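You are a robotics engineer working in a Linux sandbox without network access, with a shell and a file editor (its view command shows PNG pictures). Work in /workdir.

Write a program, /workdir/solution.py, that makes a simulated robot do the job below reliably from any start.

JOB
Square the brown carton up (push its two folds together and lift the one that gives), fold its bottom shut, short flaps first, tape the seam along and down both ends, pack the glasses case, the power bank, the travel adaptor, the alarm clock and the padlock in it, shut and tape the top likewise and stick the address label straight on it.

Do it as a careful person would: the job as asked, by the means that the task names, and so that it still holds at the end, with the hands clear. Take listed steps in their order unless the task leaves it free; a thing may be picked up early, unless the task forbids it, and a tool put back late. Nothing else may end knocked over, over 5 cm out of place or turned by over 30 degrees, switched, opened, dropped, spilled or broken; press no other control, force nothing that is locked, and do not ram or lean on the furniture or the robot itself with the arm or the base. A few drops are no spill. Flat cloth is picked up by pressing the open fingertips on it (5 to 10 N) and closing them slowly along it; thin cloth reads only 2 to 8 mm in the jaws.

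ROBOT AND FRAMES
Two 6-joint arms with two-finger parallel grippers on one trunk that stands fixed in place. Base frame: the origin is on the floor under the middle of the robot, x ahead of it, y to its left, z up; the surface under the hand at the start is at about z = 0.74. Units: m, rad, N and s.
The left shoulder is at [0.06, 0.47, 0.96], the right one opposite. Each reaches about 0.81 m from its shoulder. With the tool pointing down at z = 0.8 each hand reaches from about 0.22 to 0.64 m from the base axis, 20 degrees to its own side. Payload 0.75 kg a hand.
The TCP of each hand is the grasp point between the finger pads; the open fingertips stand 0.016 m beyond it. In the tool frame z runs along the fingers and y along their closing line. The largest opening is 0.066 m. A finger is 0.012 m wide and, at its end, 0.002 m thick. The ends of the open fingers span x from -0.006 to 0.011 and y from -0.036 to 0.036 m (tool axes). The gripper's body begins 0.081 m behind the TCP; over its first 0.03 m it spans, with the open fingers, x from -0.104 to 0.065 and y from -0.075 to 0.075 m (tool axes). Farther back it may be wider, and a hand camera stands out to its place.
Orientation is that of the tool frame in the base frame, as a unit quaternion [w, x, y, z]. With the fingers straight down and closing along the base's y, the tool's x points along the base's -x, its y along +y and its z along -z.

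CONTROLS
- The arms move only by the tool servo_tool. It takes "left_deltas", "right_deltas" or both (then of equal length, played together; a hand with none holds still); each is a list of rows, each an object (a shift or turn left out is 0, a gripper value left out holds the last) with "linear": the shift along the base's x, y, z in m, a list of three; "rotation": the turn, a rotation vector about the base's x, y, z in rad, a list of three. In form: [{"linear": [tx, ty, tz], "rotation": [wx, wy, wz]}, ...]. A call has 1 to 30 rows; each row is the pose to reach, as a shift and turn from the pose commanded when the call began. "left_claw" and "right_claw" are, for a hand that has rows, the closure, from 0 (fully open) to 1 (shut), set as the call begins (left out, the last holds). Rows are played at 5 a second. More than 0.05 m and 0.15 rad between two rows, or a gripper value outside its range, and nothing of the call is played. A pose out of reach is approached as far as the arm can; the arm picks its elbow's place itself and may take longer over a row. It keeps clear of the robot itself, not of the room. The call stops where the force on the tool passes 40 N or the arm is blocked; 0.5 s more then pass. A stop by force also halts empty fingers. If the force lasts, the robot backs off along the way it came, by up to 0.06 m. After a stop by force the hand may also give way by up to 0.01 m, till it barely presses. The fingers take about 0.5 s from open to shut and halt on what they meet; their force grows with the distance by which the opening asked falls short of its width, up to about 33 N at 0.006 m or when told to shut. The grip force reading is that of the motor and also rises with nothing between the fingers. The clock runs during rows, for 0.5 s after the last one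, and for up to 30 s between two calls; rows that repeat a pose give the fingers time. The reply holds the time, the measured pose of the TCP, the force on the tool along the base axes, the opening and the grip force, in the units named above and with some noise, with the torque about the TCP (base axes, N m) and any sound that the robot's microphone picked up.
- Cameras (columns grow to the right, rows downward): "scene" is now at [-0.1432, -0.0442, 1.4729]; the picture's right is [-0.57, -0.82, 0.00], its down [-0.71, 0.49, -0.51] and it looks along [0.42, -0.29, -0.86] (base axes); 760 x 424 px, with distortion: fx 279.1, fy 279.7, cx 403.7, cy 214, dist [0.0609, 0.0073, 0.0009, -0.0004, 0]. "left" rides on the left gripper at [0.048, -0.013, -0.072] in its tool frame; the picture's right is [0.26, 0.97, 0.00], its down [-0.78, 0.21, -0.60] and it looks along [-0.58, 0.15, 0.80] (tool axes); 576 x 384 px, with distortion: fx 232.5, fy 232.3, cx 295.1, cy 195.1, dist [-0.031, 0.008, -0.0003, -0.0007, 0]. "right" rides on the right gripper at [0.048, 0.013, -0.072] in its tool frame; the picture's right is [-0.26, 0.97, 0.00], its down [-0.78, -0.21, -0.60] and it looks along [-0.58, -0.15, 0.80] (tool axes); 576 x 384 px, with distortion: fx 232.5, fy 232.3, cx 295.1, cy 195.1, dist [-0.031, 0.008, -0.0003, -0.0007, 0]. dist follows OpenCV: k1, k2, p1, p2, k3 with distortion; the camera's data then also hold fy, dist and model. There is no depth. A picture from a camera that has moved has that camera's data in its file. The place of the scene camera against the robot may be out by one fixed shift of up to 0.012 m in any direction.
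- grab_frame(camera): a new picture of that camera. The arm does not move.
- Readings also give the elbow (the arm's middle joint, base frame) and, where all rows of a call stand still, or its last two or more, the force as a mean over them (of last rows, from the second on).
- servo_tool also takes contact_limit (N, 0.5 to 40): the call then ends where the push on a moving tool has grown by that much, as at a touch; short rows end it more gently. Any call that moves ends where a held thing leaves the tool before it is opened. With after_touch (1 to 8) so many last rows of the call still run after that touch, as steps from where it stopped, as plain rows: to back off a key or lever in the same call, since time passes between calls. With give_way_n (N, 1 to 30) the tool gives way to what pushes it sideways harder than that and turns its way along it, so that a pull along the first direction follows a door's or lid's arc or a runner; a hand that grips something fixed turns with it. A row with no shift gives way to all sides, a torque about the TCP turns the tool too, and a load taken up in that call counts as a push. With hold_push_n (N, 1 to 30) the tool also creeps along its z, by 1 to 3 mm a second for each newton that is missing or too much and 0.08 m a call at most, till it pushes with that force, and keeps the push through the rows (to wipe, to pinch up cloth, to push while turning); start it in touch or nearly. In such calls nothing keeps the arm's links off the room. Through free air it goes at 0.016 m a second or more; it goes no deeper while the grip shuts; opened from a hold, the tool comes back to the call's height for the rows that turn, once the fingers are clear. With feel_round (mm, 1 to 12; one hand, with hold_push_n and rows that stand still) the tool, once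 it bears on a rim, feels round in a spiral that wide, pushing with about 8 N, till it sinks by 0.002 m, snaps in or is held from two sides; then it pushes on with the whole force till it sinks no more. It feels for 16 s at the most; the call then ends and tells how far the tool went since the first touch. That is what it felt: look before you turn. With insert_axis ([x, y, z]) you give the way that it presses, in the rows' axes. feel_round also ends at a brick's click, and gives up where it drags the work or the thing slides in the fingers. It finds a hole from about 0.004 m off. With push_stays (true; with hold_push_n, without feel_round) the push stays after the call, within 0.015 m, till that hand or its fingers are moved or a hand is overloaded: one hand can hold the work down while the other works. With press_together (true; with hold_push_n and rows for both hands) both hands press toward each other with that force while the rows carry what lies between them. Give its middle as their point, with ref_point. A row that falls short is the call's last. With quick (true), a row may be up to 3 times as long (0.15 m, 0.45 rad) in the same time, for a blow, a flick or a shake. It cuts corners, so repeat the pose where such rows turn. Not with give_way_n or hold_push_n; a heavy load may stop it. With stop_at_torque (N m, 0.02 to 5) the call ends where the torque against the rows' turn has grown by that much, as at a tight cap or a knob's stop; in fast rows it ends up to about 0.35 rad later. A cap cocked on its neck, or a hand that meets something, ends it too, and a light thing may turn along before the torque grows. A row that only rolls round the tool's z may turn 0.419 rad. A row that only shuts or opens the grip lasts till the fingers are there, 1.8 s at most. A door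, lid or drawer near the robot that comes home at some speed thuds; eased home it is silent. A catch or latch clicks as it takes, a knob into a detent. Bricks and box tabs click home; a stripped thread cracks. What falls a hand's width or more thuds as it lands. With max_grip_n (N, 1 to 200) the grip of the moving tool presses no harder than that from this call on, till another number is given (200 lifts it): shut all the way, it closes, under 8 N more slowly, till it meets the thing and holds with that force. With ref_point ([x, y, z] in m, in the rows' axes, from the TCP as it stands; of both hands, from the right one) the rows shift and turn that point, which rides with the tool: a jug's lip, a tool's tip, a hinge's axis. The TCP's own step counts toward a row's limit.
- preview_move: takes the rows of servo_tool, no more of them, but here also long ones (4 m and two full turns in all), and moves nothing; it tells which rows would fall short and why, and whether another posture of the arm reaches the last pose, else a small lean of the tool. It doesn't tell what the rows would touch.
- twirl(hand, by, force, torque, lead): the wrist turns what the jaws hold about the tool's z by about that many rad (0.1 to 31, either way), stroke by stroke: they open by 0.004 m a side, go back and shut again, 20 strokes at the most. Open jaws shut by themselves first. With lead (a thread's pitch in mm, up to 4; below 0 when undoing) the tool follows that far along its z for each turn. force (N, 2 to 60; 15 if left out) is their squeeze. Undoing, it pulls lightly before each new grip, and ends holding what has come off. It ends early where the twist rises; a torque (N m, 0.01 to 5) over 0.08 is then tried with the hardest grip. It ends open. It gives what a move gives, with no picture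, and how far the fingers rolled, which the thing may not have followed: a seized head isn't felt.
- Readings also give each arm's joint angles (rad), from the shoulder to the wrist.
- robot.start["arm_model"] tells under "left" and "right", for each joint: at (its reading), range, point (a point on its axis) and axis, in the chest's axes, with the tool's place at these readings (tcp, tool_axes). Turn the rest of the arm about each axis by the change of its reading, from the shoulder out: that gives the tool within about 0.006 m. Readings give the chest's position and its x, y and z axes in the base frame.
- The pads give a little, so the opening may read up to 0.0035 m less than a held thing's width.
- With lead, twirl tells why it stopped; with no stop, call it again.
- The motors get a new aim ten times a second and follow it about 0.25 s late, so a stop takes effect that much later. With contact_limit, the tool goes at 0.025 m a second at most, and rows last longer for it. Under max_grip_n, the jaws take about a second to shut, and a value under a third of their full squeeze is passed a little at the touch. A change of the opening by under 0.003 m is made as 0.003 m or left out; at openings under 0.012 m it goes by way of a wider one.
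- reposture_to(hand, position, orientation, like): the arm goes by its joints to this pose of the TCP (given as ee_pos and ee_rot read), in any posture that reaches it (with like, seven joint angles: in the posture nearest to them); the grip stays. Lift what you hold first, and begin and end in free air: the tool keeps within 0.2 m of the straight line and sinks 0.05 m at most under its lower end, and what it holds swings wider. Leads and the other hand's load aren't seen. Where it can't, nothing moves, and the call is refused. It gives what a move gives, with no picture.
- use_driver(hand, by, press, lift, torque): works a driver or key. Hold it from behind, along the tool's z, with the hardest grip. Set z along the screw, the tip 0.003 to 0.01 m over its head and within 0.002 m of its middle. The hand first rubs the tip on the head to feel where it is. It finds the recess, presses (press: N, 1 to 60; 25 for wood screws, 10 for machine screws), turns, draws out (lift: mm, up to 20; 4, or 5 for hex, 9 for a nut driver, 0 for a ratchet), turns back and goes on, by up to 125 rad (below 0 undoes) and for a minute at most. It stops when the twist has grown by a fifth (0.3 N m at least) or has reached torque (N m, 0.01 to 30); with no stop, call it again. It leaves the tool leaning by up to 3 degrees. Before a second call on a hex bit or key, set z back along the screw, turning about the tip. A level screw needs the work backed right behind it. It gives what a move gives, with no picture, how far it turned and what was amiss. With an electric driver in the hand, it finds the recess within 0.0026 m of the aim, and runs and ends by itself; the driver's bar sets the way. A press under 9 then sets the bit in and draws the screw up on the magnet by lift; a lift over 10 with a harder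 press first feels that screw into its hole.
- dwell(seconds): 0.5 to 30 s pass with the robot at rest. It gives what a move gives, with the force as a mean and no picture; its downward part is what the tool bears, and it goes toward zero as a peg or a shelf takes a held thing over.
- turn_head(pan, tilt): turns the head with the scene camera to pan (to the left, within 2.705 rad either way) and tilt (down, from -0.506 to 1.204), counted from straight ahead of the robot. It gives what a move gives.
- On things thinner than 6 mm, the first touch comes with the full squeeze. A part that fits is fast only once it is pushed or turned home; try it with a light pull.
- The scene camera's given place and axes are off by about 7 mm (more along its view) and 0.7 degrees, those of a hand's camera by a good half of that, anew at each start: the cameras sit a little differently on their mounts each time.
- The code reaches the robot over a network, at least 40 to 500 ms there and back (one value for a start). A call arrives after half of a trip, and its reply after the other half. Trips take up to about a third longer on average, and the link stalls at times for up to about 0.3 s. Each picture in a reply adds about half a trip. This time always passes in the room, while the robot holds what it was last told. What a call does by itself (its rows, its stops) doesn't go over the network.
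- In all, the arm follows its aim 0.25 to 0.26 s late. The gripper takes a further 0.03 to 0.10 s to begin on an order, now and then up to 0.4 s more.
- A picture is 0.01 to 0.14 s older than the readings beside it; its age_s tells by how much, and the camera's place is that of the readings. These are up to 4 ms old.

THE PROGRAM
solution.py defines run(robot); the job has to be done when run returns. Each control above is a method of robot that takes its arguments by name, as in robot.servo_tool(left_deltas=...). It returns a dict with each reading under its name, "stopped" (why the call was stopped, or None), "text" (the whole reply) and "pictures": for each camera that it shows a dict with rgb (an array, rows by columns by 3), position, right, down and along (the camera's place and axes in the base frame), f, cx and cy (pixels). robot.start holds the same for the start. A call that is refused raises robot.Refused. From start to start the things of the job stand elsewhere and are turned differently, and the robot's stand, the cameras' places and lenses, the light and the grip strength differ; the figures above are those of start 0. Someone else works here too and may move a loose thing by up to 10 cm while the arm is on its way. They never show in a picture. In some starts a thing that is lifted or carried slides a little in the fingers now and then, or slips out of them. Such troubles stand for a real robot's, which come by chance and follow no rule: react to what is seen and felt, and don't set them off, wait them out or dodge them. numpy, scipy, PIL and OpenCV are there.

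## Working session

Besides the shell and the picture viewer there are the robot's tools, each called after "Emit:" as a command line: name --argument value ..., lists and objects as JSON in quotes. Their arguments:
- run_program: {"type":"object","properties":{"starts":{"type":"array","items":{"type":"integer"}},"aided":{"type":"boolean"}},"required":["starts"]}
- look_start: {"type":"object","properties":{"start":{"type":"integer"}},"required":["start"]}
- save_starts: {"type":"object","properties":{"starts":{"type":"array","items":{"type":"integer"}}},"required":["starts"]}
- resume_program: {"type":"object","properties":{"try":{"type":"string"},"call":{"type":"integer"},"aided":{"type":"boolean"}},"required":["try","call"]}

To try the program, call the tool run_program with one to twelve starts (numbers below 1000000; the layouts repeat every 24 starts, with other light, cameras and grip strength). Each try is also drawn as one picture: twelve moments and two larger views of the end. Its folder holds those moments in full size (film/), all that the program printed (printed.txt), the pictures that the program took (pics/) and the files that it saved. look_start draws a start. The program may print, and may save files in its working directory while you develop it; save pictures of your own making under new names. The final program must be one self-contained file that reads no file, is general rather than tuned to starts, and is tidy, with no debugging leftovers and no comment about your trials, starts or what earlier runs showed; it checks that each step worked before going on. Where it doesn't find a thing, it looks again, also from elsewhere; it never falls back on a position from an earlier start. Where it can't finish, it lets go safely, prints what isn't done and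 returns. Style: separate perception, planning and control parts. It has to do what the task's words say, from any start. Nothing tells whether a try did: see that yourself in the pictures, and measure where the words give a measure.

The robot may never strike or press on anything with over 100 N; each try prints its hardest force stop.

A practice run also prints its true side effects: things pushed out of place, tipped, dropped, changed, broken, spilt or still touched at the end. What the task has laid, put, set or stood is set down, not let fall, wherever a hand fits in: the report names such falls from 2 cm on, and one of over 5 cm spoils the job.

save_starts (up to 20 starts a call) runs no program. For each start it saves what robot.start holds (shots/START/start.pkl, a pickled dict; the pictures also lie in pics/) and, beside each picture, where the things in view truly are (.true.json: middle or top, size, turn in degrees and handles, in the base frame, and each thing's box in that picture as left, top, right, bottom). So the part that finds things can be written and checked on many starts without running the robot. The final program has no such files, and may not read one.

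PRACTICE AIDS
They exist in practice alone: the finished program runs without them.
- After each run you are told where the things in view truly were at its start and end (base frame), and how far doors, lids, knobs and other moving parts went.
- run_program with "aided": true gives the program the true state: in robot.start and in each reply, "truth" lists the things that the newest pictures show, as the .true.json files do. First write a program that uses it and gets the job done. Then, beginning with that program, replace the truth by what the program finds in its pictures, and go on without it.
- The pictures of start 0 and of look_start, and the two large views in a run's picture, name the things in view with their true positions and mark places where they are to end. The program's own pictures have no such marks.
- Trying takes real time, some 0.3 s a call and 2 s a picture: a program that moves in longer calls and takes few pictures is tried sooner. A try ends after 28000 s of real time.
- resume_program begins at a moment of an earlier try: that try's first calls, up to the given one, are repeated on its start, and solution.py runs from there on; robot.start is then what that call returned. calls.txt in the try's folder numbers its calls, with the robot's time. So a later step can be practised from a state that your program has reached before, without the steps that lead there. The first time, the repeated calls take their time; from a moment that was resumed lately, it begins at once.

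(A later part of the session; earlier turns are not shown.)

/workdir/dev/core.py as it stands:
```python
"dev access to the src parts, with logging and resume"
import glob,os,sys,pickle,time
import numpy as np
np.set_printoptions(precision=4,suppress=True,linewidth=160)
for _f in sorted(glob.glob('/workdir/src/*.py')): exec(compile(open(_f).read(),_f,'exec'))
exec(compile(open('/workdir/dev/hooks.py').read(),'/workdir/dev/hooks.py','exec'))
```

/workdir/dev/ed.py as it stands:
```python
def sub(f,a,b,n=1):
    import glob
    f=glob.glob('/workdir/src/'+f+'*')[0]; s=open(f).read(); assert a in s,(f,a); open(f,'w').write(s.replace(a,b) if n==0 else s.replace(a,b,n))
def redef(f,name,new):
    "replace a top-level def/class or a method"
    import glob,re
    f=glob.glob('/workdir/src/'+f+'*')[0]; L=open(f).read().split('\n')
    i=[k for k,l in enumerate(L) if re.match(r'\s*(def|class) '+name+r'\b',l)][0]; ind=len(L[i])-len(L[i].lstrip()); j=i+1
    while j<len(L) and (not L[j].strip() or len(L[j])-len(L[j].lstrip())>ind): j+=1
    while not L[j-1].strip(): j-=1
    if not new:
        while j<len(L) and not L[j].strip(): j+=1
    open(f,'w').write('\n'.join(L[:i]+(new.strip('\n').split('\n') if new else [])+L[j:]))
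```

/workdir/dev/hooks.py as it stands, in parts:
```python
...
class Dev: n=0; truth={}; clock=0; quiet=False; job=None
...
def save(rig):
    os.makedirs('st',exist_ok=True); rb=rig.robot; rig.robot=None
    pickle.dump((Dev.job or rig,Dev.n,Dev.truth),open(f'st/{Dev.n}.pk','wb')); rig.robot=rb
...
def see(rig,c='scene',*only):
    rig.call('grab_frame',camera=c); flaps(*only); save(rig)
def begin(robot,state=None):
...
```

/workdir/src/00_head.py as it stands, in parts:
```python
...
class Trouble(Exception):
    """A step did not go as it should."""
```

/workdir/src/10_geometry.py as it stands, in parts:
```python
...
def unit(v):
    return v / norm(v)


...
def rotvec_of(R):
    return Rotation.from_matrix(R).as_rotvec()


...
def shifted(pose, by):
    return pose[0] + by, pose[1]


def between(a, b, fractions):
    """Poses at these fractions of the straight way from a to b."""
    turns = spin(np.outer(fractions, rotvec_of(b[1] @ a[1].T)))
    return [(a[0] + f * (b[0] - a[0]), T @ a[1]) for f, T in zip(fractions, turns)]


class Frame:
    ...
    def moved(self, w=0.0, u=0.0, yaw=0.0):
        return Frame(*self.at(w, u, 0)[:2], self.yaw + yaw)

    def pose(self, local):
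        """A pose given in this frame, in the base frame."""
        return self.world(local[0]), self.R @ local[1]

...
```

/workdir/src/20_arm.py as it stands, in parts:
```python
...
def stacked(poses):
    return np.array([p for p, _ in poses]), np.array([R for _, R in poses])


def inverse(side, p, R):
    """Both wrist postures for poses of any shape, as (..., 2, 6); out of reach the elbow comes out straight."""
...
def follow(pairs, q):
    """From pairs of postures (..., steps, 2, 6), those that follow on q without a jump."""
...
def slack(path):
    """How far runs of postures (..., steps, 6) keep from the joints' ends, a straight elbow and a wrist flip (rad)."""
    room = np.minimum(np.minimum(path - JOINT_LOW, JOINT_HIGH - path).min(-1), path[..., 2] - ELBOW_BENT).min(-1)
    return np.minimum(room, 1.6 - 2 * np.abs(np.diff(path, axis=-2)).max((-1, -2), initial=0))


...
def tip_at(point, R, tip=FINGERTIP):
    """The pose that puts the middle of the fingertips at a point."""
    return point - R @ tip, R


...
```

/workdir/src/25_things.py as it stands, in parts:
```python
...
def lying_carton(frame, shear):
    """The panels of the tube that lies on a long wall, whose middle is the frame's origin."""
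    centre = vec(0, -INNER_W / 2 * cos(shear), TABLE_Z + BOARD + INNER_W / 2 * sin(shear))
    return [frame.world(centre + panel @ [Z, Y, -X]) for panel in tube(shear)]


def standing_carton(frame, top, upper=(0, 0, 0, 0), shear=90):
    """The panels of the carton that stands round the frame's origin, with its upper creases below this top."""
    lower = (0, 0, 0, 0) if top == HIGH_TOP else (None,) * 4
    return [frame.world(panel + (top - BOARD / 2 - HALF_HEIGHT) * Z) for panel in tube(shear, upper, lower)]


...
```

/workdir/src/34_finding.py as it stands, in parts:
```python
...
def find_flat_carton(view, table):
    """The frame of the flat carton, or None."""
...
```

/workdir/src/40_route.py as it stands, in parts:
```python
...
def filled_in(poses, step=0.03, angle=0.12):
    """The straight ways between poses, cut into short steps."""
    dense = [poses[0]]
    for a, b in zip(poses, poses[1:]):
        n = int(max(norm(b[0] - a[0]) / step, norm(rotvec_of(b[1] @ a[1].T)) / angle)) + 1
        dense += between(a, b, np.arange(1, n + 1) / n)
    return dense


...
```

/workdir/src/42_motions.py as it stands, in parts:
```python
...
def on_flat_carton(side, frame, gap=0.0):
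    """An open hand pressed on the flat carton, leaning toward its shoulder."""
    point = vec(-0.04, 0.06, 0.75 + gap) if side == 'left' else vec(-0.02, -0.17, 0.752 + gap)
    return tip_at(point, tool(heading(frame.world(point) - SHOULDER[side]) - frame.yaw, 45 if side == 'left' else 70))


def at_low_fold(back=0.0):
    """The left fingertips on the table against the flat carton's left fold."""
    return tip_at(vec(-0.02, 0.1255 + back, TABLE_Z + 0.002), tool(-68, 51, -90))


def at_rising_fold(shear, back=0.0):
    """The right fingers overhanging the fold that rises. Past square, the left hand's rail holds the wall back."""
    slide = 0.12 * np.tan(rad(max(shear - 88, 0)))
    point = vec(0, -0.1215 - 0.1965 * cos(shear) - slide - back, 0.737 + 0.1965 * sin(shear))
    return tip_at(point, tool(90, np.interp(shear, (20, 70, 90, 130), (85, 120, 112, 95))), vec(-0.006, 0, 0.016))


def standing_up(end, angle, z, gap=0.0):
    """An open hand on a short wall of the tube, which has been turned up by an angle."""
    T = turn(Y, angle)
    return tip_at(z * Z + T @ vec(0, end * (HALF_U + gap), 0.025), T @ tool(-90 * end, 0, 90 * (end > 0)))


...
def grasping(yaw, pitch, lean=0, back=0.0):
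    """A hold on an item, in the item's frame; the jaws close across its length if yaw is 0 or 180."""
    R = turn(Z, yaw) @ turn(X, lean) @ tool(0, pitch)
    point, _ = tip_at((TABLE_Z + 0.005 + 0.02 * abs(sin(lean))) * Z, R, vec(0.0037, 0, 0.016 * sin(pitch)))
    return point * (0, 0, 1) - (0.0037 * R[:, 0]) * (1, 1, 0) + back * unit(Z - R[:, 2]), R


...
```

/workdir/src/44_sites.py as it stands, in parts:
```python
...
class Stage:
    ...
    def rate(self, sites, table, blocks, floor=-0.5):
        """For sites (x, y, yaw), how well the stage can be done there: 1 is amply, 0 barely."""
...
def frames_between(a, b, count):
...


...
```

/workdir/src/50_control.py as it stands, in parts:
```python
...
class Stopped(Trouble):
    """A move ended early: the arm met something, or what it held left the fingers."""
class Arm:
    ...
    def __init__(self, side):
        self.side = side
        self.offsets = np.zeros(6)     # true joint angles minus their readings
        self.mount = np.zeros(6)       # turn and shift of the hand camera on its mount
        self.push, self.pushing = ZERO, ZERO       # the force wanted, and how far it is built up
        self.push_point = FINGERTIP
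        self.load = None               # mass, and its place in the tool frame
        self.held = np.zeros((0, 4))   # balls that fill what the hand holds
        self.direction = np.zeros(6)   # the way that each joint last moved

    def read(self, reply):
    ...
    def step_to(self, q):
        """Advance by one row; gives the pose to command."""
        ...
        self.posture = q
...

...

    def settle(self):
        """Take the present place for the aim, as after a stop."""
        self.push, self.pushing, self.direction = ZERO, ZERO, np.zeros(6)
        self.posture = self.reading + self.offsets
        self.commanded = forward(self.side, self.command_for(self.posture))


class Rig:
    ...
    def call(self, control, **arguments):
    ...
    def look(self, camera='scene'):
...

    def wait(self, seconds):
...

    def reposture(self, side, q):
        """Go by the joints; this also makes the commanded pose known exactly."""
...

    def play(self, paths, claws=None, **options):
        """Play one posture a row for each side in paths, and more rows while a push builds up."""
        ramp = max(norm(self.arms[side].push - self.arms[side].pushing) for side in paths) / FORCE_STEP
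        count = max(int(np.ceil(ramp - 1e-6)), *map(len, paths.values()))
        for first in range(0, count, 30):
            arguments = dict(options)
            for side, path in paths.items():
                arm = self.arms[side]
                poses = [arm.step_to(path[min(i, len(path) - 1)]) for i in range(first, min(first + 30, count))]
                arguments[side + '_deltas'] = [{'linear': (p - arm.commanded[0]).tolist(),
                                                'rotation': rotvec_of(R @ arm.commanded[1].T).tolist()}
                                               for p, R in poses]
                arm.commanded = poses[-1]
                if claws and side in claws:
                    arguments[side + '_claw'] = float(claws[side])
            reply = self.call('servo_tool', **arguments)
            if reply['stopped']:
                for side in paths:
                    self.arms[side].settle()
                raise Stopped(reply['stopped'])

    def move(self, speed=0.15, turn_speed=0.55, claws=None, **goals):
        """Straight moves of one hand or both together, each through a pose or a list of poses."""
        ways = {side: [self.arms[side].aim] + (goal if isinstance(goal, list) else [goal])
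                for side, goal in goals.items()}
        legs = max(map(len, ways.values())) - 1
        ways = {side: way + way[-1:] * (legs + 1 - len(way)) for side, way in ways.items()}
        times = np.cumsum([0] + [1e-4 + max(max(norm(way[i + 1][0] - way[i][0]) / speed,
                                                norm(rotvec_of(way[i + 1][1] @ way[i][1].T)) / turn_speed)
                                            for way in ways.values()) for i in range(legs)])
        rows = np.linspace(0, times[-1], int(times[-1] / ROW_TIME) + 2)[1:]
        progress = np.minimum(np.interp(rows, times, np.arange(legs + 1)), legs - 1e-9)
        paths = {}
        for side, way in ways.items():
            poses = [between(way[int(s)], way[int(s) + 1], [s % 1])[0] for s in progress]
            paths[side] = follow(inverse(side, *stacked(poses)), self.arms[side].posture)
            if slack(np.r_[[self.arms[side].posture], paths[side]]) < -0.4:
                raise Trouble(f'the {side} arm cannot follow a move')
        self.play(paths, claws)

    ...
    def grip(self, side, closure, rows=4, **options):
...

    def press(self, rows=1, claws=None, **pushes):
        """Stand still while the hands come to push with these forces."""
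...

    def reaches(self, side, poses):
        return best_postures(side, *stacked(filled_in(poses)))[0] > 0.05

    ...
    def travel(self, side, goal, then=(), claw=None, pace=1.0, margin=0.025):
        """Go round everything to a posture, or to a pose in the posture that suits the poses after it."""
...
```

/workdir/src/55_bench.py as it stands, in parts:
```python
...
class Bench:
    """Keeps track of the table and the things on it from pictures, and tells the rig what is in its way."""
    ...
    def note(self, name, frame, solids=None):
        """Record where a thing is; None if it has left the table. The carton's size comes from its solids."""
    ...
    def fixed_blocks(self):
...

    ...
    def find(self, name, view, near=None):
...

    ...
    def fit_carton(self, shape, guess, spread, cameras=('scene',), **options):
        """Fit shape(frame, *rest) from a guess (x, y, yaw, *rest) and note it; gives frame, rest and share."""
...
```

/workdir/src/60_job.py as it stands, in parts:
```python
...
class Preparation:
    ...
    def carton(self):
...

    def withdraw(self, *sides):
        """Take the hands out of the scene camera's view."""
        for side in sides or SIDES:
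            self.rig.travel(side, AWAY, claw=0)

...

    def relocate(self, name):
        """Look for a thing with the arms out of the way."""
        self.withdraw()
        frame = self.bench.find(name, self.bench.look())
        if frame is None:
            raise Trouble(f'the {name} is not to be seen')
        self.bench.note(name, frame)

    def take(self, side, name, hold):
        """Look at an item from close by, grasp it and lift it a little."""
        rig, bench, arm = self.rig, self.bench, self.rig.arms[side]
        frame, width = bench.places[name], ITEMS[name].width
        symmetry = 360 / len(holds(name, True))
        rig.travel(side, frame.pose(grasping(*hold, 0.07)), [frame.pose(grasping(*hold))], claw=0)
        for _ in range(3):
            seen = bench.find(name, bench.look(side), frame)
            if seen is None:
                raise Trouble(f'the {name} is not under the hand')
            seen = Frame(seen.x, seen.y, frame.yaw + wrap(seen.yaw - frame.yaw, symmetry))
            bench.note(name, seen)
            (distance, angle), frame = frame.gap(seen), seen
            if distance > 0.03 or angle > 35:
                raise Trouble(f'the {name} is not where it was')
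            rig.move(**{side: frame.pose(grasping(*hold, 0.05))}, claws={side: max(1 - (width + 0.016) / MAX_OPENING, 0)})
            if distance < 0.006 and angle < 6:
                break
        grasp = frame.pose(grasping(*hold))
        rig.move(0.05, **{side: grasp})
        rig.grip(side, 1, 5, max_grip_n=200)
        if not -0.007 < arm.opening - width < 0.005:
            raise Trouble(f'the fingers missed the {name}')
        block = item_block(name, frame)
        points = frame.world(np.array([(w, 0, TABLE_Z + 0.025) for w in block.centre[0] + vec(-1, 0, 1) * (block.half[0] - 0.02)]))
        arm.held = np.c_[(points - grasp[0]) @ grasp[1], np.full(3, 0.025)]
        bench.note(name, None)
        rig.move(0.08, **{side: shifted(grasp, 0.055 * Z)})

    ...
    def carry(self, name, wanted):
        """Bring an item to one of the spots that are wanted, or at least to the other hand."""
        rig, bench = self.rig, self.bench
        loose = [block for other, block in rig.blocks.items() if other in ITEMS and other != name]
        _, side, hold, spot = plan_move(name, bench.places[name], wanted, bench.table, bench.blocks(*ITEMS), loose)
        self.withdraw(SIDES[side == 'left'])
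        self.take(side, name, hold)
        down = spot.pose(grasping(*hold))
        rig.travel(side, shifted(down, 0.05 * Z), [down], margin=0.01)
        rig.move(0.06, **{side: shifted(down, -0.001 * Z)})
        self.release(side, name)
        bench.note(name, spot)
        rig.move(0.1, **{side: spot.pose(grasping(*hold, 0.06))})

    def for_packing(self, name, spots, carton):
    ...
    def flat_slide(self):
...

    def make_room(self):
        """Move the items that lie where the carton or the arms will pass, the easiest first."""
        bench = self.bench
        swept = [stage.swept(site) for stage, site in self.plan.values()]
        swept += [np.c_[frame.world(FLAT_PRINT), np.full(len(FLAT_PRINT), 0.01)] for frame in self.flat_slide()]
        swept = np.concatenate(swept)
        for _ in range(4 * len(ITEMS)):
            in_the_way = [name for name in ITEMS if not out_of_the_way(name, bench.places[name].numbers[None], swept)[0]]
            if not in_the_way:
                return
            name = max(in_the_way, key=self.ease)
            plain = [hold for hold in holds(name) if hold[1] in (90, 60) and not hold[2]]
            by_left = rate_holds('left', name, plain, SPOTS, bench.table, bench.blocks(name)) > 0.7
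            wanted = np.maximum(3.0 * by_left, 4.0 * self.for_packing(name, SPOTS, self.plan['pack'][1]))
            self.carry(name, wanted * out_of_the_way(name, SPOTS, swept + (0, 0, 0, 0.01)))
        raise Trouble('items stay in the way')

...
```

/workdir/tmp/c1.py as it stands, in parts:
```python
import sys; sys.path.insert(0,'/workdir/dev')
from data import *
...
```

```bash
cd /workdir
cat > tmp/e.py <<'E'
import sys; sys.path.insert(0,'/workdir/dev')
from ed import *
redef('50','play','''
    def play(self, paths, claws=None, **options):
        """Play one posture a row for each side in paths, and more rows while a push builds up."""
        arms = [self.arms[side] for side in paths]
        ramp = max(norm(arm.push - arm.pushing) for arm in arms) / FORCE_STEP
        rows = [[arm.commanded for arm in arms]]
        for i in range(max(int(np.ceil(ramp - 1e-6)), *map(len, paths.values()))):
            steps = list(zip(rows[-1], [arm.step_to(path[min(i, len(path) - 1)]) for arm, path in zip(arms, paths.values())]))
            parts = max(int(separation(a, b, 0.048, 0.145)) + 1 for a, b in steps)
            rows += zip(*[between(a, b, np.arange(1, parts + 1) / parts) for a, b in steps])
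        for first in range(1, len(rows), 30):
            arguments = {side + '_claw': float(closure) for side, closure in (claws or {}).items()}
            for arm, poses in zip(arms, zip(*rows[first:first + 30])):
                arguments[arm.side + '_deltas'] = [{'linear': (p - arm.commanded[0]).tolist(),
                                                    'rotation': rotvec_of(R @ arm.commanded[1].T).tolist()}
                                                   for p, R in poses]
                arm.commanded = poses[-1]
            stopped = self.call('servo_tool', **arguments, **options)['stopped']
            if stopped:
                for arm in arms:
                    arm.settle()
                raise Stopped(stopped)
''')
sub('10','def between(a, b','''def separation(a, b, length, angle):
    """How far two poses lie apart, counted in this length or this angle (rad), whichever gives more."""
    return max(norm(b[0] - a[0]) / length, norm(rotvec_of(b[1] @ a[1].T)) / angle)


def between(a, b''')
sub('40',"int(max(norm(b[0] - a[0]) / step, norm(rotvec_of(b[1] @ a[1].T)) / angle)) + 1","int(separation(a, b, step, angle)) + 1")
sub('50','''[1e-4 + max(max(norm(way[i + 1][0] - way[i][0]) / speed,
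                                                norm(rotvec_of(way[i + 1][1] @ way[i][1].T)) / turn_speed)
                                            for way in ways.values()) for i in range(legs)])''','''[1e-4 + max(separation(*way[i:i + 2], speed, turn_speed) for way in ways.values())
                                 for i in range(legs)])''')
sub('50','''        self.held = np.zeros((0, 4))   # balls that fill what the hand holds
''','''        self.held = np.zeros((0, 4))   # balls that fill what the hand holds
        self.taken = None              # the name of that thing, its frame on the table and the pose of the grasp
''')
sub('50','''    def settle(self):''','''    def empty(self):
        self.held, self.taken, self.load, self.push_point = self.held[:0], None, None, FINGERTIP

    def settle(self):''')
sub('60','''    def withdraw(self, *sides):''','''    def attempt(self, step, *arguments, tries=3):
        """Do a step; after trouble, let go and do it again. Every step begins by looking at how things stand."""
        for tries_left in reversed(range(tries)):
            try:
                return step(*arguments)
            except Trouble as trouble:
                print(f'{step.__name__}: {trouble}')
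                self.let_go()
                if not tries_left:
                    raise

    def let_go(self):
        """Stop pushing, put back what the hands hold and take them clear."""
        rig = self.rig
        rig.press(left=ZERO, right=ZERO)
        for side, arm in rig.arms.items():
            if arm.opening < 0.008:
                arm.empty()
            if arm.taken:
                self.set_down(side, *arm.taken)
            else:
                rig.grip(side, max(0.8 - arm.opening / MAX_OPENING, 0), max_grip_n=200)
                rig.back_off(side)
            rig.reposture(side, arm.posture)
        self.withdraw()

    def withdraw(self, *sides):''')
sub('50','''    def reaches(self''','''    def back_off(self, side):
        """Draw the fingers back and up, as far as the arm allows."""
        p, R = self.arms[side].aim
        for way in (0.04 * Z - 0.04 * R[:, 2], 0.02 * Z - 0.03 * R[:, 2], 0.04 * Z):
            if slack(follow(inverse(side, *stacked(filled_in([(p, R), (p + way, R)]))), self.arms[side].posture)) > -0.1:
                return self.move(0.08, **{side: (p + way, R)})

    def reaches(self''')
redef('60','relocate','''
    def relocate(self, *names):
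        """Look for things with the arms out of the way, first round the place where each was last."""
        self.withdraw()
        view = self.bench.look()
        for name in names:
            frame = self.bench.find(name, view, self.bench.places[name]) or self.bench.find(name, view)
            if frame is None:
                raise Trouble(f'the {name} is not to be seen')
            self.bench.note(name, frame)
''')
sub('60',"        if not -0.007 < arm.opening - width < 0.005:","        if not width - 0.018 < arm.opening < MAX_OPENING - 0.003:")
sub('60',"        bench.note(name, None)\n","        arm.taken = name, frame, grasp\n        bench.note(name, None)\n")
redef('60','release','''
    def release(self, side):
        arm = self.rig.arms[side]
        if arm.opening < 0.008:
            raise Trouble(f'the {arm.taken[0]} slipped out')
        self.rig.grip(side, max(1 - (arm.opening + 0.016) / MAX_OPENING, 0))
        arm.empty()

    def set_down(self, side, name, frame, grasp):
        """Put what a hand holds on the table."""
        self.rig.travel(side, shifted(grasp, 0.05 * Z), [grasp], margin=0.01)
        self.rig.move(0.06, **{side: grasp})
        self.release(side)
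        self.bench.note(name, frame)
        self.rig.move(0.1, **{side: shifted(grasp, 0.06 * unit(Z - grasp[1][:, 2]))})
''')
sub('60','''        down = spot.pose(grasping(*hold))
        rig.travel(side, shifted(down, 0.05 * Z), [down], margin=0.01)
        rig.move(0.06, **{side: shifted(down, -0.001 * Z)})
        self.release(side, name)
        bench.note(name, spot)
        rig.move(0.1, **{side: spot.pose(grasping(*hold, 0.06))})
''','''        self.set_down(side, name, spot, spot.pose(grasping(*hold)))
''')
sub('60','''        bench = self.bench
        swept = [stage''','''        bench = self.bench
        self.relocate(*ITEMS)
        swept = [stage''')
sub('42',"point, _ = tip_at((TABLE_Z + 0.005 +","point, _ = tip_at((TABLE_Z + 0.003 +")
E
python3 tmp/e.py
cat > src/62_erecting.py <<'E'
# ======================================================================== the job: erecting the carton

class Erecting(Preparation):
    """From the flat carton to a square tube that stands on the flaps of its top."""

    def suits(self, stage, enough=0.5):
        """Whether the carton lies well enough for a stage of the work."""
        stage, site = self.plan[stage]
        here, best = stage.rate(np.array([self.carton.numbers, site.numbers]), self.bench.table, self.bench.fixed_blocks(), -9)
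        return here > min(enough, best - 0.3)

    def find_lying(self, shears=(2, 20, 40, 60, 80, 100, 125)):
        """Look at the lying tube; gives its shear."""
        guesses = [(*self.carton.moved(u=u).numbers, shear) for shear in shears for u in (0, -0.03)]
        _, (shear,), share = self.bench.fit_carton(lying_carton, guesses, (0.02, 0.02, 6, 12), reaches=(16, 10, 6, 3, 2))
        if share < 0.3:
            raise Trouble('the carton is not to be made out')
        return shear

    def find_flat(self):
        self.withdraw()
        frame = find_flat_carton(self.bench.look(), self.bench.table)
        if frame is None:
            raise Trouble('the flat carton is not to be seen')
        self.bench.note('carton', frame, lying_carton(frame, 2))

    def slide_flat(self):
        """Slide the flat carton to where both hands can work on its folds."""
        rig = self.rig
        for _ in range(5):
            self.find_flat()
            if self.suits('square', 0.7):
                return
            frames = self.flat_slide()
            ways = {side: [frame.pose(on_flat_carton(side, frames[0])) for frame in frames] for side in SIDES}
            ways = {side: way for side, way in ways.items() if side == 'right' or rig.reaches(side, way)}
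            for side, way in ways.items():
                rig.travel(side, shifted(way[0], 0.04 * Z), way, claw=0)
            rig.move(0.05, **{side: way[0] for side, way in ways.items()})
            rig.press(**dict.fromkeys(ways, -12 / len(ways) * Z))
            for side, way in ways.items():
                rig.arms[side].push = rig.arms[side].push + 4 / len(ways) * unit(way[-1][0] - way[0][0])
            rig.move(0.06, 0.25, **ways)
            rig.press(**dict.fromkeys(ways, ZERO))
            self.bench.note('carton', frames[-1], lying_carton(frames[-1], 2))
            rig.move(0.1, **{side: shifted(way[-1], 0.05 * Z) for side, way in ways.items()})
        raise Trouble('the flat carton does not slide into place')

    def square(self):
        """Open the tube, and bend it past square until its creases have given enough for it to stay open."""
        effort, seconds = 1.0, 20
        for _ in range(6):
            self.withdraw()
            shear = self.find_lying()
            if shear > 80:
                return
            if self.fold_over(shear, effort, seconds):
                seconds = 30
            else:
                effort += 0.15
        raise Trouble('the carton does not stay square')

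    def fold_over(self, shear, effort, seconds):
        """Push the folds together and lift the one that gives; whether the tube opened."""
        rig, frame = self.rig, self.carton
        steps = [(shear, np.interp(shear, *np.array(SQUARING).T[:2]), 0)] + [step for step in SQUARING if step[0] > shear + 3]
        rising = frame.poses(at_rising_fold(step[0]) for step in steps)
        low, outside = frame.pose(at_low_fold()), frame.pose(at_low_fold(0.02))
        beside = frame.pose(at_rising_fold(shear, 0.02))
        rig.travel('right', shifted(beside, 0.04 * Z), rising, claw=1)
        rig.travel('left', shifted(outside, 0.04 * Z), [low], claw=1)
        rig.left.push = -3 * Z
        rig.move(0.05, left=outside, right=beside)
        rig.move(0.03, left=low, right=rising[0])
        opened = shear > 14
        for (angle, together, down), last in zip(steps, steps[:1] + steps):
            together *= effort if angle < 20 else 1
            rig.left.push, rig.right.push = -together * frame.U - 3 * Z, together * frame.U - down * Z
            rig.move(0.05, left=low, right=frame.poses(at_rising_fold(a) for a in np.linspace(last[0], angle, 4)[1:]))
            if not opened and angle > 20:
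                opened = self.find_lying((2, angle)) > 12
                if not opened:
                    break
        if opened:
            rig.wait(seconds)
            for angle, together, down in ((120, 2, 4), (100, 1, 2), (85, 0, 0), (65, 0, 0)):
                rig.left.push, rig.right.push = -together * frame.U, together * frame.U - down * Z
                rig.move(0.04, left=low, right=frame.pose(at_rising_fold(angle, 0.04 * (angle < 120))))
        rig.press(left=ZERO, right=ZERO)
        rig.move(0.06, left=frame.pose(shifted(at_low_fold(0.06), 0.03 * Z)),
                 right=shifted(rig.right.aim, 0.03 * Z - 0.03 * frame.U))
        self.bench.note('carton', frame.moved(u=-0.03 * opened), lying_carton(frame, 40) + lying_carton(frame, 100))
        return opened

    def stand_up(self):
        """Squeeze the square tube between the open hands and turn it onto its end."""
        rig = self.rig
        self.withdraw()
        shear = self.find_lying()
        start = self.carton.moved(u=-0.12 * cos(shear))
        frames = frames_between(start, self.plan['stand up'][1], 4)
        frames = frames[:1] + frames + frames[-1:]
        ways = {side: [frame.pose(standing_up(end, *step)) for frame, step in zip(frames, STANDING_UP)]
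                for side, end in END_OF.items()}
        for side, end in END_OF.items():
            rig.travel(side, start.pose(standing_up(end, 0, 0.84, 0.04)), ways[side], claw=0)
        rig.move(0.04, **{side: start.pose(standing_up(end, 0, 0.84)) for side, end in END_OF.items()})
        rig.press(**{side: 0.6 * Z - 10 * end * start.U for side, end in END_OF.items()})
        for number, frame in enumerate(frames):
            rig.left.push, rig.right.push = 0.6 * Z - 10 * frame.U, 0.6 * Z + 10 * frame.U
            rig.move(0.05, **{side: way[number] for side, way in ways.items()})
        rig.press(left=ZERO, right=ZERO)
        self.bench.note('carton', frames[-1], standing_carton(frames[-1], HIGH_TOP))
        rig.move(0.04, **{side: frames[-1].pose(standing_up(end, *STANDING_UP[-1], 0.035)) for side, end in END_OF.items()})


E
cat >> dev/hooks.py <<'E'
def ctruth():
    T=Dev.truth; o={}
    for k,t in T.items():
        if 'now' in t and t['n']>=Dev.n-1: o[k.replace('brown carton ','').replace(' flap','').replace(' wall','').replace(' bottom','B').replace(' top','T')]=t['now']
    t=T.get('brown carton'); s=f"{t['centre']} yaw {t['yaw']+90:.1f} tilt {t.get('tilt')}" if t and t['n']>=Dev.n-1 else ''
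    return s+' '+' '.join(f'{k}={v:g}' for k,v in o.items() if abs(v)>0.5)
_fc=Bench.fit_carton
def _fit(s,*a,**k):
    r=_fc(s,*a,**k); print('FIT',Dev.n,r[0],np.round(r[1],1),round(r[2],2),'| T',ctruth()); return r
Bench.fit_carton=_fit
def steps(robot,cls,todo,state=None):
    import traceback
    j=begin(robot,state)
    if state: j.__class__=cls
    else: j=cls(robot)
    Dev.job=j
    try:
        for s in todo:
            print('STEP',getattr(s,'__name__',s),Dev.n); save(j.rig)
            if isinstance(s,str): j.attempt(getattr(j,s))
            else: s(j)
        print('DONE',Dev.n); save(j.rig)
    except Exception: print('FAILED',Dev.n,''.join(traceback.format_exc().splitlines(True)[-12:]))
E
cat > dev/sum <<'E'
#!/bin/bash
# dev/sum RUN [regex]
for d in /workdir/runs/$1*; do echo "== $(basename $d)"; grep -vE '^\[|^    [a-z~^]|^ *[~^]' $d/log.txt | grep -E "${2:-.}" | cut -c1-${3:-200}; done
E
chmod +x dev/sum
cat > solution.py <<'E'
import sys; sys.path.insert(0,'/workdir/dev')
from core import *
def fin(j): j.withdraw(); see(j.rig)
def run(robot): steps(robot,Erecting,['look_round','calibrate','make_room','slide_flat','square','stand_up',fin])
E
```

```text
(no output)
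```

Emit:
run_program --starts '[0,14]' --aided true

```text
start 0: the program ran to its end; ended at 492 s after 200 calls; force stops 0; side effects: none; picture: runs/092_start0/film.png
truly, at the start (base frame, m): brown carton middle [0.463, -0.35, 0.742], turned -74.0 degrees; glasses case middle [0.347, 0.028, 0.757], turned 35.0 degrees; brown carton inside top [0.423, -0.362, 0.841], turned -74.0 degrees; power bank middle [0.388, -0.081, 0.751], turned -9.0 degrees; travel adaptor middle [0.293, -0.174, 0.759], turned 52.0 degrees; alarm clock middle [0.413, -0.169, 0.752], turned -84.0 degrees; padlock middle [0.582, -0.141, 0.749], turned -131.0 degrees; address label middle [0.545, 0.013, 0.815], turned -107.0 degrees; label feeder middle [0.563, 0.008, 0.777], turned -107.0 degrees; brown carton left bottom flap middle [0.365, -0.349, 0.749], turned to 0.0 degrees (shut 90.0, open 0.0); brown carton front bottom flap middle [0.369, -0.377, 0.742], turned to 0.0 degrees (shut 90.0, open 0.0); brown carton left wall middle [0.455, -0.324, 0.749], turned to 2.0 degrees (shut 90.0, open 0.0); brown carton back bottom flap middle [0.422, -0.564, 0.752], turned to 0.0 degrees (shut 90.0, open 0.0); brown carton back wall middle [0.516, -0.538, 0.752], turned to 178.0 degrees (shut 90.0, open 0.0); brown carton left top flap middle [0.546, -0.298, 0.749], turned to 0.0 degrees (shut 90.0, open 0.0); brown carton front top flap middle [0.557, -0.324, 0.742], turned to 0.0 degrees (shut 90.0, open 0.0)
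truly, at the end (base frame, m): brown carton middle [0.44, -0.336, 0.742], turned -78.0 degrees; glasses case middle [0.328, 0.041, 0.757], turned 1.0 degrees; power bank middle [0.296, -0.639, 0.751], turned -59.0 degrees; travel adaptor middle [0.277, -0.78, 0.759], turned 31.0 degrees; alarm clock middle [0.341, -0.739, 0.752], turned -89.0 degrees; padlock middle [0.263, -0.544, 0.749], turned 31.0 degrees; address label middle [0.545, 0.013, 0.815], turned -107.0 degrees; brown carton back bottom flap middle [0.362, -0.435, 0.923], turned to 0.0 degrees (shut 90.0, open 0.0); brown carton right bottom flap middle [0.384, -0.519, 0.832], turned to 0.0 degrees (shut 90.0, open 0.0); brown carton back wall middle [0.457, -0.414, 0.923], turned to 114.2 degrees (shut 90.0, open 0.0); folded teal t-shirt middle [0.419, 0.655, 0.771], turned -89.0 degrees; brown carton right wall middle [0.475, -0.499, 0.832], turned to 65.8 degrees (shut 90.0, open 0.0); folded teal t-shirt middle [0.411, 0.646, 0.75], turned -91.0 degrees
truly, parts that move: brown carton left bottom flap turns from 90 (shut) to 0 (open) degrees: 0 at the start, 0 to 0 on the way, 0 at the end; brown carton front bottom flap turns from 90 (shut) to 0 (open) degrees: 0 at the start, 0 to 0.7 on the way, 0.7 at the end; brown carton left wall turns from 90 (shut) to 0 (open) degrees: 2 at the start, 2 to 128.2 on the way, 65.8 at the end; brown carton back bottom flap turns from 90 (shut) to 0 (open) degrees: 0 at the start, 0 to 0 on the way, 0 at the end; brown carton back wall turns from 90 (shut) to 0 (open) degrees: 178 at the start, 51.8 to 178 on the way, 114.2 at the end; brown carton left top flap turns from 90 (shut) to 0 (open) degrees: 0 at the start, 0 to 0 on the way, 0 at the end; brown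 carton front top flap turns from 90 (shut) to 0 (open) degrees: 0 at the start, 0 to 0.8 on the way, 0.8 at the end; brown carton right bottom flap turns from 90 (shut) to 0 (open) degrees: -0 at the start, -0 to -0 on the way, 0 at the end

start 14: the program ran to its end; ended at 652 s after 227 calls; force stops 0; side effects: none; picture: runs/092_start14/film.png
truly, at the start (base frame, m): brown carton middle [0.497, -0.145, 0.742], turned -90.0 degrees; glasses case middle [0.437, 0.213, 0.757], turned -2.0 degrees; brown carton inside top [0.455, -0.145, 0.841], turned -90.0 degrees; power bank middle [0.427, 0.128, 0.751], turned 3.0 degrees; travel adaptor middle [0.559, 0.03, 0.759], turned -88.0 degrees; alarm clock middle [0.487, 0.043, 0.752], turned -95.0 degrees; padlock middle [0.41, 0.307, 0.749], turned -45.0 degrees; address label middle [0.63, 0.168, 0.815], turned -90.0 degrees; brown carton left bottom flap middle [0.403, -0.117, 0.749], turned to 0.0 degrees (shut 90.0, open 0.0); brown carton front bottom flap middle [0.399, -0.145, 0.742], turned to 0.0 degrees (shut 90.0, open 0.0); label feeder middle [0.648, 0.168, 0.777], turned -90.0 degrees; brown carton left wall middle [0.497, -0.117, 0.749], turned to 2.0 degrees (shut 90.0, open 0.0); brown carton back bottom flap middle [0.399, -0.34, 0.752], turned to 0.0 degrees (shut 90.0, open 0.0); brown carton right bottom flap middle [0.403, -0.368, 0.745], turned to -0.0 degrees (shut 90.0, open 0.0)
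truly, at the end (base frame, m): brown carton middle [0.547, -0.355, 0.742], turned -72.0 degrees; glasses case middle [0.437, 0.213, 0.757], turned -2.0 degrees; power bank middle [0.503, 0.319, 0.751], turned 0.0 degrees; travel adaptor middle [0.613, 0.315, 0.759], turned -153.0 degrees; alarm clock middle [0.44, -0.669, 0.752], turned -97.0 degrees; padlock middle [0.41, 0.307, 0.749], turned -45.0 degrees; address label middle [0.63, 0.168, 0.815], turned -90.0 degrees; brown carton back bottom flap middle [0.467, -0.425, 0.936], turned to 0.0 degrees (shut 90.0, open 0.0); brown carton right bottom flap middle [0.503, -0.524, 0.838], turned to 0.2 degrees (shut 90.0, open 0.0)
truly, parts that move: brown carton left bottom flap turns from 90 (shut) to 0 (open) degrees: 0 at the start, 0 to 0.3 on the way, 0.3 at the end; brown carton front bottom flap turns from 90 (shut) to 0 (open) degrees: 0 at the start, 0 to 1.1 on the way, 1.1 at the end; brown carton left wall turns from 90 (shut) to 0 (open) degrees: 2 at the start, 2 to 135 on the way, 77.3 at the end; brown carton back bottom flap turns from 90 (shut) to 0 (open) degrees: 0 at the start, 0 to 0 on the way, 0 at the end; brown carton right bottom flap turns from 90 (shut) to 0 (open) degrees: -0 at the start, -0 to 0.2 on the way, 0.2 at the end; brown carton left top flap turns from 90 (shut) to 0 (open) degrees: 0 at the start, 0 to 0 on the way, -0 at the end; brown carton front top flap turns from 90 (shut) to 0 (open) degrees: 0 at the start, 0 to 0.7 on the way, 0.7 at the end; brown carton back wall turns from 90 (shut) to 0 (open) degrees: 178 at the start, 45 to 178 on the way, 102.7 at the end
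```

```bash
cd /workdir; dev/sum 092
```

```text
== 092_start0
STEP look_round 0
STEP calibrate 6
CAL share 0.84
STEP make_room 46
MOVE glasses case left (0, 90, 0) (0.3200, 0.0400, 0.0)
MOVE power bank right (0, 90, 0) (0.2800, -0.6400, 120.0)
MOVE alarm clock right (180, 90, 0) (0.3200, -0.7400, 0.0)
MOVE travel adaptor right (0, 90, 0) (0.2600, -0.7800, 30.0)
make_room: the travel adaptor is not under the hand
MOVE travel adaptor right (0, 90, 0) (0.2600, -0.7800, 30.0)
MOVE padlock right (0, 90, 12) (0.2600, -0.5600, 120.0)
STEP slide_flat 122
STEP square 134
FIT 137 (0.4191, -0.2757, 9.1) [1.3] 0.89 | T [0.427, -0.27, 0.742] yaw 9.0 tilt 0 
FIT 147 (0.4176, -0.2797, 9.8) [23.9] 0.79 | T [0.425, -0.275, 0.742] yaw 10.0 tilt 0 left=24.9 back=155.1
FIT 164 (0.4336, -0.3401, 11.9) [63.9] 0.86 | T [0.44, -0.336, 0.742] yaw 12.0 tilt 0 back=114.2
square: the left arm does not reach
FIT 177 (0.4337, -0.3404, 11.9) [64.] 0.85 | T [0.44, -0.336, 0.742] yaw 12.0 tilt 0 back=114.2
square: the left arm does not reach
FIT 190 (0.4335, -0.3405, 11.9) [64.3] 0.86 | T [0.44, -0.336, 0.742] yaw 12.0 tilt 0 back=114.2
square: the left arm does not reach
FAILED 200                           ~~~~~~~~~^^^^^^^^^^^^^^
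  File "/workdir/src/60_job.py", line 20, in attempt
  File "/workdir/src/62_erecting.py", line 57, in square
  File "/workdir/src/62_erecting.py", line 71, in fold_over
  File "/workdir/src/50_control.py", line 204, in travel
core.Trouble: the left arm does not reach
== 092_start14
STEP look_round 0
STEP calibrate 6
CAL share 0.9
STEP make_room 46
MOVE power bank left (0, 90, 0) (0.5000, 0.3200, 0.0)
MOVE alarm clock right (90, 45, -12) (0.4400, -0.6600, 0.0)
MOVE travel adaptor left (0, 45, -12) (0.6200, 0.3000, 300.0)
make_room: the travel adaptor is not where it was
MOVE travel adaptor left (0, 45, -12) (0.6200, 0.3000, 300.0)
STEP slide_flat 99
STEP square 122
FIT 125 (0.4825, -0.1195, 5.7) [1.7] 0.9 | T  
FIT 134 (0.4828, -0.1204, 8.1) [24.2] 0.82 | T [0.479, -0.124, 0.742] yaw 8.0 tilt 0 left=25.1 back=154.9
FIT 151 (0.4979, -0.1807, 9.8) [64.] 0.83 | T [0.494, -0.184, 0.742] yaw 10.0 tilt 0 
FIT 171 (0.5164, -0.2485, 13.4) [71.9] 0.85 | T [0.512, -0.252, 0.742] yaw 14.0 tilt 0 
FIT 191 (0.5515, -0.3507, 17.5) [76.7] 0.92 | T [0.547, -0.355, 0.742] yaw 18.0 tilt 0 
square: the left arm does not reach
FIT 204 (0.5515, -0.3509, 17.5) [76.7] 0.93 | T [0.547, -0.355, 0.742] yaw 18.0 tilt 0 
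square: the left arm does not reach
FIT 217 (0.5515, -0.3510, 17.6) [76.8] 0.93 | T [0.547, -0.355, 0.742] yaw 18.0 tilt 0 
square: the left arm does not reach
FAILED 227                           ~~~~~~~~~^^^^^^^^^^^^^^
  File "/workdir/src/60_job.py", line 20, in attempt
  File "/workdir/src/62_erecting.py", line 57, in square
  File "/workdir/src/62_erecting.py", line 71, in fold_over
  File "/workdir/src/50_control.py", line 204, in travel
core.Trouble: the left arm does not reach
```

```bash
cd /workdir; sed -n '/^FIT 134/,/^FIT 171/p' runs/092_start14/log.txt | cut -c1-110 | head -64; grep -E "T |^\[" runs/031*/log.txt | cut -c1-200 | sed 's/  */ /g' | grep -oE "t=[0-9.]+|left=[0-9.]+|back=[0-9.]+" | tr '\n' ' '
```

```text
FIT 134 (0.4828, -0.1204, 8.1) [24.2] 0.82 | T [0.479, -0.124, 0.742] yaw 8.0 tilt 0 left=25.1 back=154.9
[135 t=363] l p=[0.446 0.013 0.752] e=[-2 -1 -3] re=[0 0 0] f=[-4  8  4] op=0.0
[135 t=363] r p=[ 0.511 -0.384  0.896] e=[ 3 -3  3] re=[ 0 -1  0] f=[ 0 -5 -2] op=0.0
[136 t=365] l p=[0.446 0.013 0.752] e=[-2 -1 -3] re=[0 0 0] f=[-6  9  5] op=0.0
[136 t=365] r p=[ 0.507 -0.341  0.928] e=[ 2 -4  4] re=[ 0 -1  0] f=[ -8 -12   6] op=0.0
[137 t=367] l p=[0.446 0.013 0.752] e=[-2 -1 -3] re=[0 0 0] f=[-5  8  5] op=0.0
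[137 t=367] r p=[ 0.499 -0.285  0.947] e=[0 4 4] re=[ 0 -1  1] f=[ -8 -10   9] op=0.0
[138 t=369] l p=[0.447 0.013 0.752] e=[-1 -1 -3] re=[0 0 0] f=[-2  4  4] op=0.0
[138 t=369] r p=[ 0.496 -0.245  0.949] e=[ 1 -1 -1] re=[0 0 0] f=[-10 -12  -1] op=0.0
[139 t=370] l p=[0.447 0.013 0.752] e=[-1 -1 -3] re=[0 0 0] f=[-2  4  4] op=0.0
[139 t=370] r p=[ 0.491 -0.223  0.937] e=[-3  5 -6] re=[0 1 0] f=[16  7  0] op=0.0
[140 t=372] l p=[0.446 0.012 0.752] e=[-2 -2 -2] re=[ 0  0 -1] f=[2 0 0] op=0.0
[140 t=372] r p=[ 0.491 -0.219  0.919] e=[-2  2 -5] re=[0 1 0] f=[13  7  1] op=0.0
[141 t=373] l p=[0.446 0.012 0.752] e=[-2 -2 -2] re=[ 0  0 -1] f=[2 0 0] op=0.0
[141 t=373] r p=[ 0.492 -0.231  0.893] e=[-2  0 -4] re=[0 0 0] f=[14  7  0] op=0.0
[143 t=396] l p=[0.446 0.012 0.752] e=[-2 -2 -2] re=[0 0 0] f=[ 1 -1 -1] op=0.0
[143 t=396] r p=[ 0.491 -0.218  0.921] e=[-2  2 -3] re=[0 0 0] f=[-10 -10  -1] op=0.0
[144 t=398] l p=[0.446 0.011 0.753] e=[-2 -3 -2] re=[ 0  0 -1] f=[ 2 -2  0] op=0.0
[144 t=398] r p=[ 0.496 -0.269  0.945] e=[-2  3 -2] re=[0 0 0] f=[15  9 -1] op=0.0
[145 t=400] l p=[0.447 0.012 0.752] e=[-2 -2 -2] re=[0 0 0] f=[-3  2  1] op=0.0
[145 t=400] r p=[ 0.5   -0.296  0.95 ] e=[0 0 1] re=[0 0 0] f=[13  8 -1] op=0.0
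[146 t=402] l p=[0.447 0.012 0.752] e=[-2 -2 -2] re=[0 0 0] f=[-1  3  0] op=0.0
[146 t=402] r p=[ 0.51  -0.366  0.942] e=[ 3 -5 10] re=[ 0 -1  0] f=[12  4  5] op=0.0
[147 t=403] l p=[0.447 0.012 0.752] e=[-2 -2 -2] re=[0 0 0] f=[-2  2  0] op=0.0
[147 t=403] r p=[ 0.51  -0.366  0.942] e=[ 3 -5 10] re=[ 0 -1  0] f=[12  4  6] op=0.0
[148 t=405] l p=[0.442 0.073 0.784] e=[ 0 -1 -1] re=[0 0 0] f=[  7  -6 -10] op=0.0
[148 t=405] r p=[ 0.51  -0.391  0.963] e=[0 0 1] re=[0 0 0] f=[ 3  1 -6] op=0.0
[149 t=410] l p=[0.176 0.614 1.09 ] e=[ 1 -1  1] re=[0 0 0] f=[3 2 4] op=0.0657
[150 t=416] r p=[ 0.177 -0.616  1.089] e=[2 0 0] re=[0 0 1] f=[ 2 -2  4] op=0.0657
FIT 151 (0.4979, -0.1807, 9.8) [64.] 0.83 | T [0.494, -0.184, 0.742] yaw 10.0 tilt 0 
[152 t=423] r p=[ 0.533 -0.402  0.972] e=[-3  2  2] re=[0 0 0] f=[-10  -3   0] op=0.0
[153 t=429] l p=[ 0.447 -0.032  0.797] e=[-4 -2  2] re=[0 0 0] f=[-8  9  5] op=0.0
[154 t=430] l p=[ 0.447 -0.03   0.752] e=[-4  1 -3] re=[1 0 0] f=[-10  11   9] op=0.0
[154 t=430] r p=[ 0.536 -0.402  0.932] e=[-1  1  1] re=[0 0 0] f=[2 1 3] op=0.0
[155 t=432] l p=[ 0.456 -0.046  0.751] e=[ 1  4 -3] re=[0 0 0] f=[-9 12  5] op=0.0
[155 t=432] r p=[ 0.534 -0.388  0.933] e=[ 1 -4  2] re=[0 0 0] f=[-11  -6   0] op=0.0
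[156 t=434] l p=[ 0.455 -0.047  0.751] e=[ 0  3 -3] re=[1 0 0] f=[-14  21   7] op=0.0
[156 t=434] r p=[ 0.535 -0.384  0.934] e=[2 0 4] re=[ 0 -1  0] f=[-4 -5  6] op=0.0
[157 t=435] l p=[ 0.455 -0.048  0.751] e=[ 0  2 -3] re=[0 0 0] f=[-12  18   6] op=0.0
[157 t=435] r p=[ 0.528 -0.342  0.947] e=[1 6 3] re=[ 0 -1  1] f=[-7 -6 10] op=0.0
[158 t=437] l p=[ 0.45  -0.052  0.751] e=[-4 -2 -3] re=[0 0 0] f=[-4  7  4] op=0.0
[158 t=437] r p=[ 0.517 -0.299  0.946] e=[-3  6 -4] re=[0 0 1] f=[-11  -9  -1] op=0.0
[159 t=438] l p=[ 0.449 -0.054  0.751] e=[-5 -4 -3] re=[0 0 0] f=[-8 10  3] op=0.0
[159 t=438] r p=[ 0.512 -0.278  0.938] e=[-5 10 -6] re=[0 1 1] f=[14  7  1] op=0.0
[160 t=440] l p=[ 0.45  -0.053  0.752] e=[-5 -3 -3] re=[0 0 0] f=[-6  9  2] op=0.0
[160 t=440] r p=[ 0.512 -0.278  0.916] e=[-3  3 -7] re=[0 1 0] f=[14  7  1] op=0.0
[161 t=441] l p=[ 0.45  -0.053  0.751] e=[-5 -3 -3] re=[0 0 0] f=[-6  9  3] op=0.0
[161 t=441] r p=[ 0.515 -0.288  0.895] e=[-2  3 -2] re=[0 0 0] f=[8 2 4] op=0.0
[163 t=474] l p=[ 0.45  -0.053  0.751] e=[-4 -4 -3] re=[ 0  0 -1] f=[-5  7  1] op=0.0
[163 t=474] r p=[ 0.513 -0.278  0.92 ] e=[-2  2 -4] re=[0 0 0] f=[-3 -2 -4] op=0.0
[164 t=476] l p=[ 0.452 -0.053  0.752] e=[-2 -3 -2] re=[ 0  0 -1] f=[ 2 -3 -1] op=0.0
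[164 t=476] r p=[ 0.524 -0.329  0.947] e=[ 0  3 -1] re=[0 0 0] f=[12  6 -3] op=0.0
[165 t=478] l p=[ 0.453 -0.052  0.752] e=[-1 -2 -2] re=[0 0 0] f=[0 0 0] op=0.0
[165 t=478] r p=[ 0.529 -0.355  0.952] e=[1 1 2] re=[0 0 0] f=[11  5 -1] op=0.0
[166 t=480] l p=[ 0.453 -0.052  0.752] e=[-1 -2 -2] re=[0 0 0] f=[-1  0  0] op=0.0
[166 t=480] r p=[ 0.544 -0.426  0.946] e=[ 5 -7 14] re=[ 0 -2  0] f=[10  2  7] op=0.0
[167 t=481] l p=[ 0.454 -0.052  0.752] e=[-1 -2 -2] re=[0 0 0] f=[-1  1  0] op=0.0
[167 t=481] r p=[ 0.544 -0.427  0.946] e=[ 5 -7 14] re=[ 0 -2  0] f=[11  2  9] op=0.0
[168 t=483] l p=[0.444 0.009 0.784] e=[ 0  0 -1] re=[0 0 0] f=[10 -9 -9] op=0.0
[168 t=483] r p=[ 0.545 -0.449  0.962] e=[1 0 0] re=[0 0 0] f=[ 2  0 -5] op=0.0
[169 t=489] l p=[0.176 0.615 1.093] e=[ 0 -1  3] re=[0 0 0] f=[3 3 4] op=0.066
[170 t=494] r p=[ 0.177 -0.616  1.089] e=[ 1  0 -1] re=[0 0 0] f=[ 4 -2  3] op=0.066
FIT 171 (0.5164, -0.2485, 13.4) [71.9] 0.85 | T [0.512, -0.252, 0.742] yaw 14.0 tilt 0 
t=95.2 t=95.2 back=45 left=135 t=135 t=98.2 t=98.2 back=59.1 left=120.9 t=120.9 t=101.1 back=65.1 left=114.9 t=114.9 t=103.6 back=53.6 left=126.4 t=126.4 t=106.1 back=45 left=135 t=135 t=108.2 back=45.4 left=134.6 t=134.6 t=115.9 back=59.4 left=120.6 t=120.6 t=118.8 back=71.1 left=108.9 t=108.9 t=121.3 back=77.2 left=102.8 t=102.8 t=123.6 back=82 left=98 t=98 t=126.3 back=84.3 left=95.7 t=95.7 t=130.2 back=84.3 left=95.7 t=95.7 
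```

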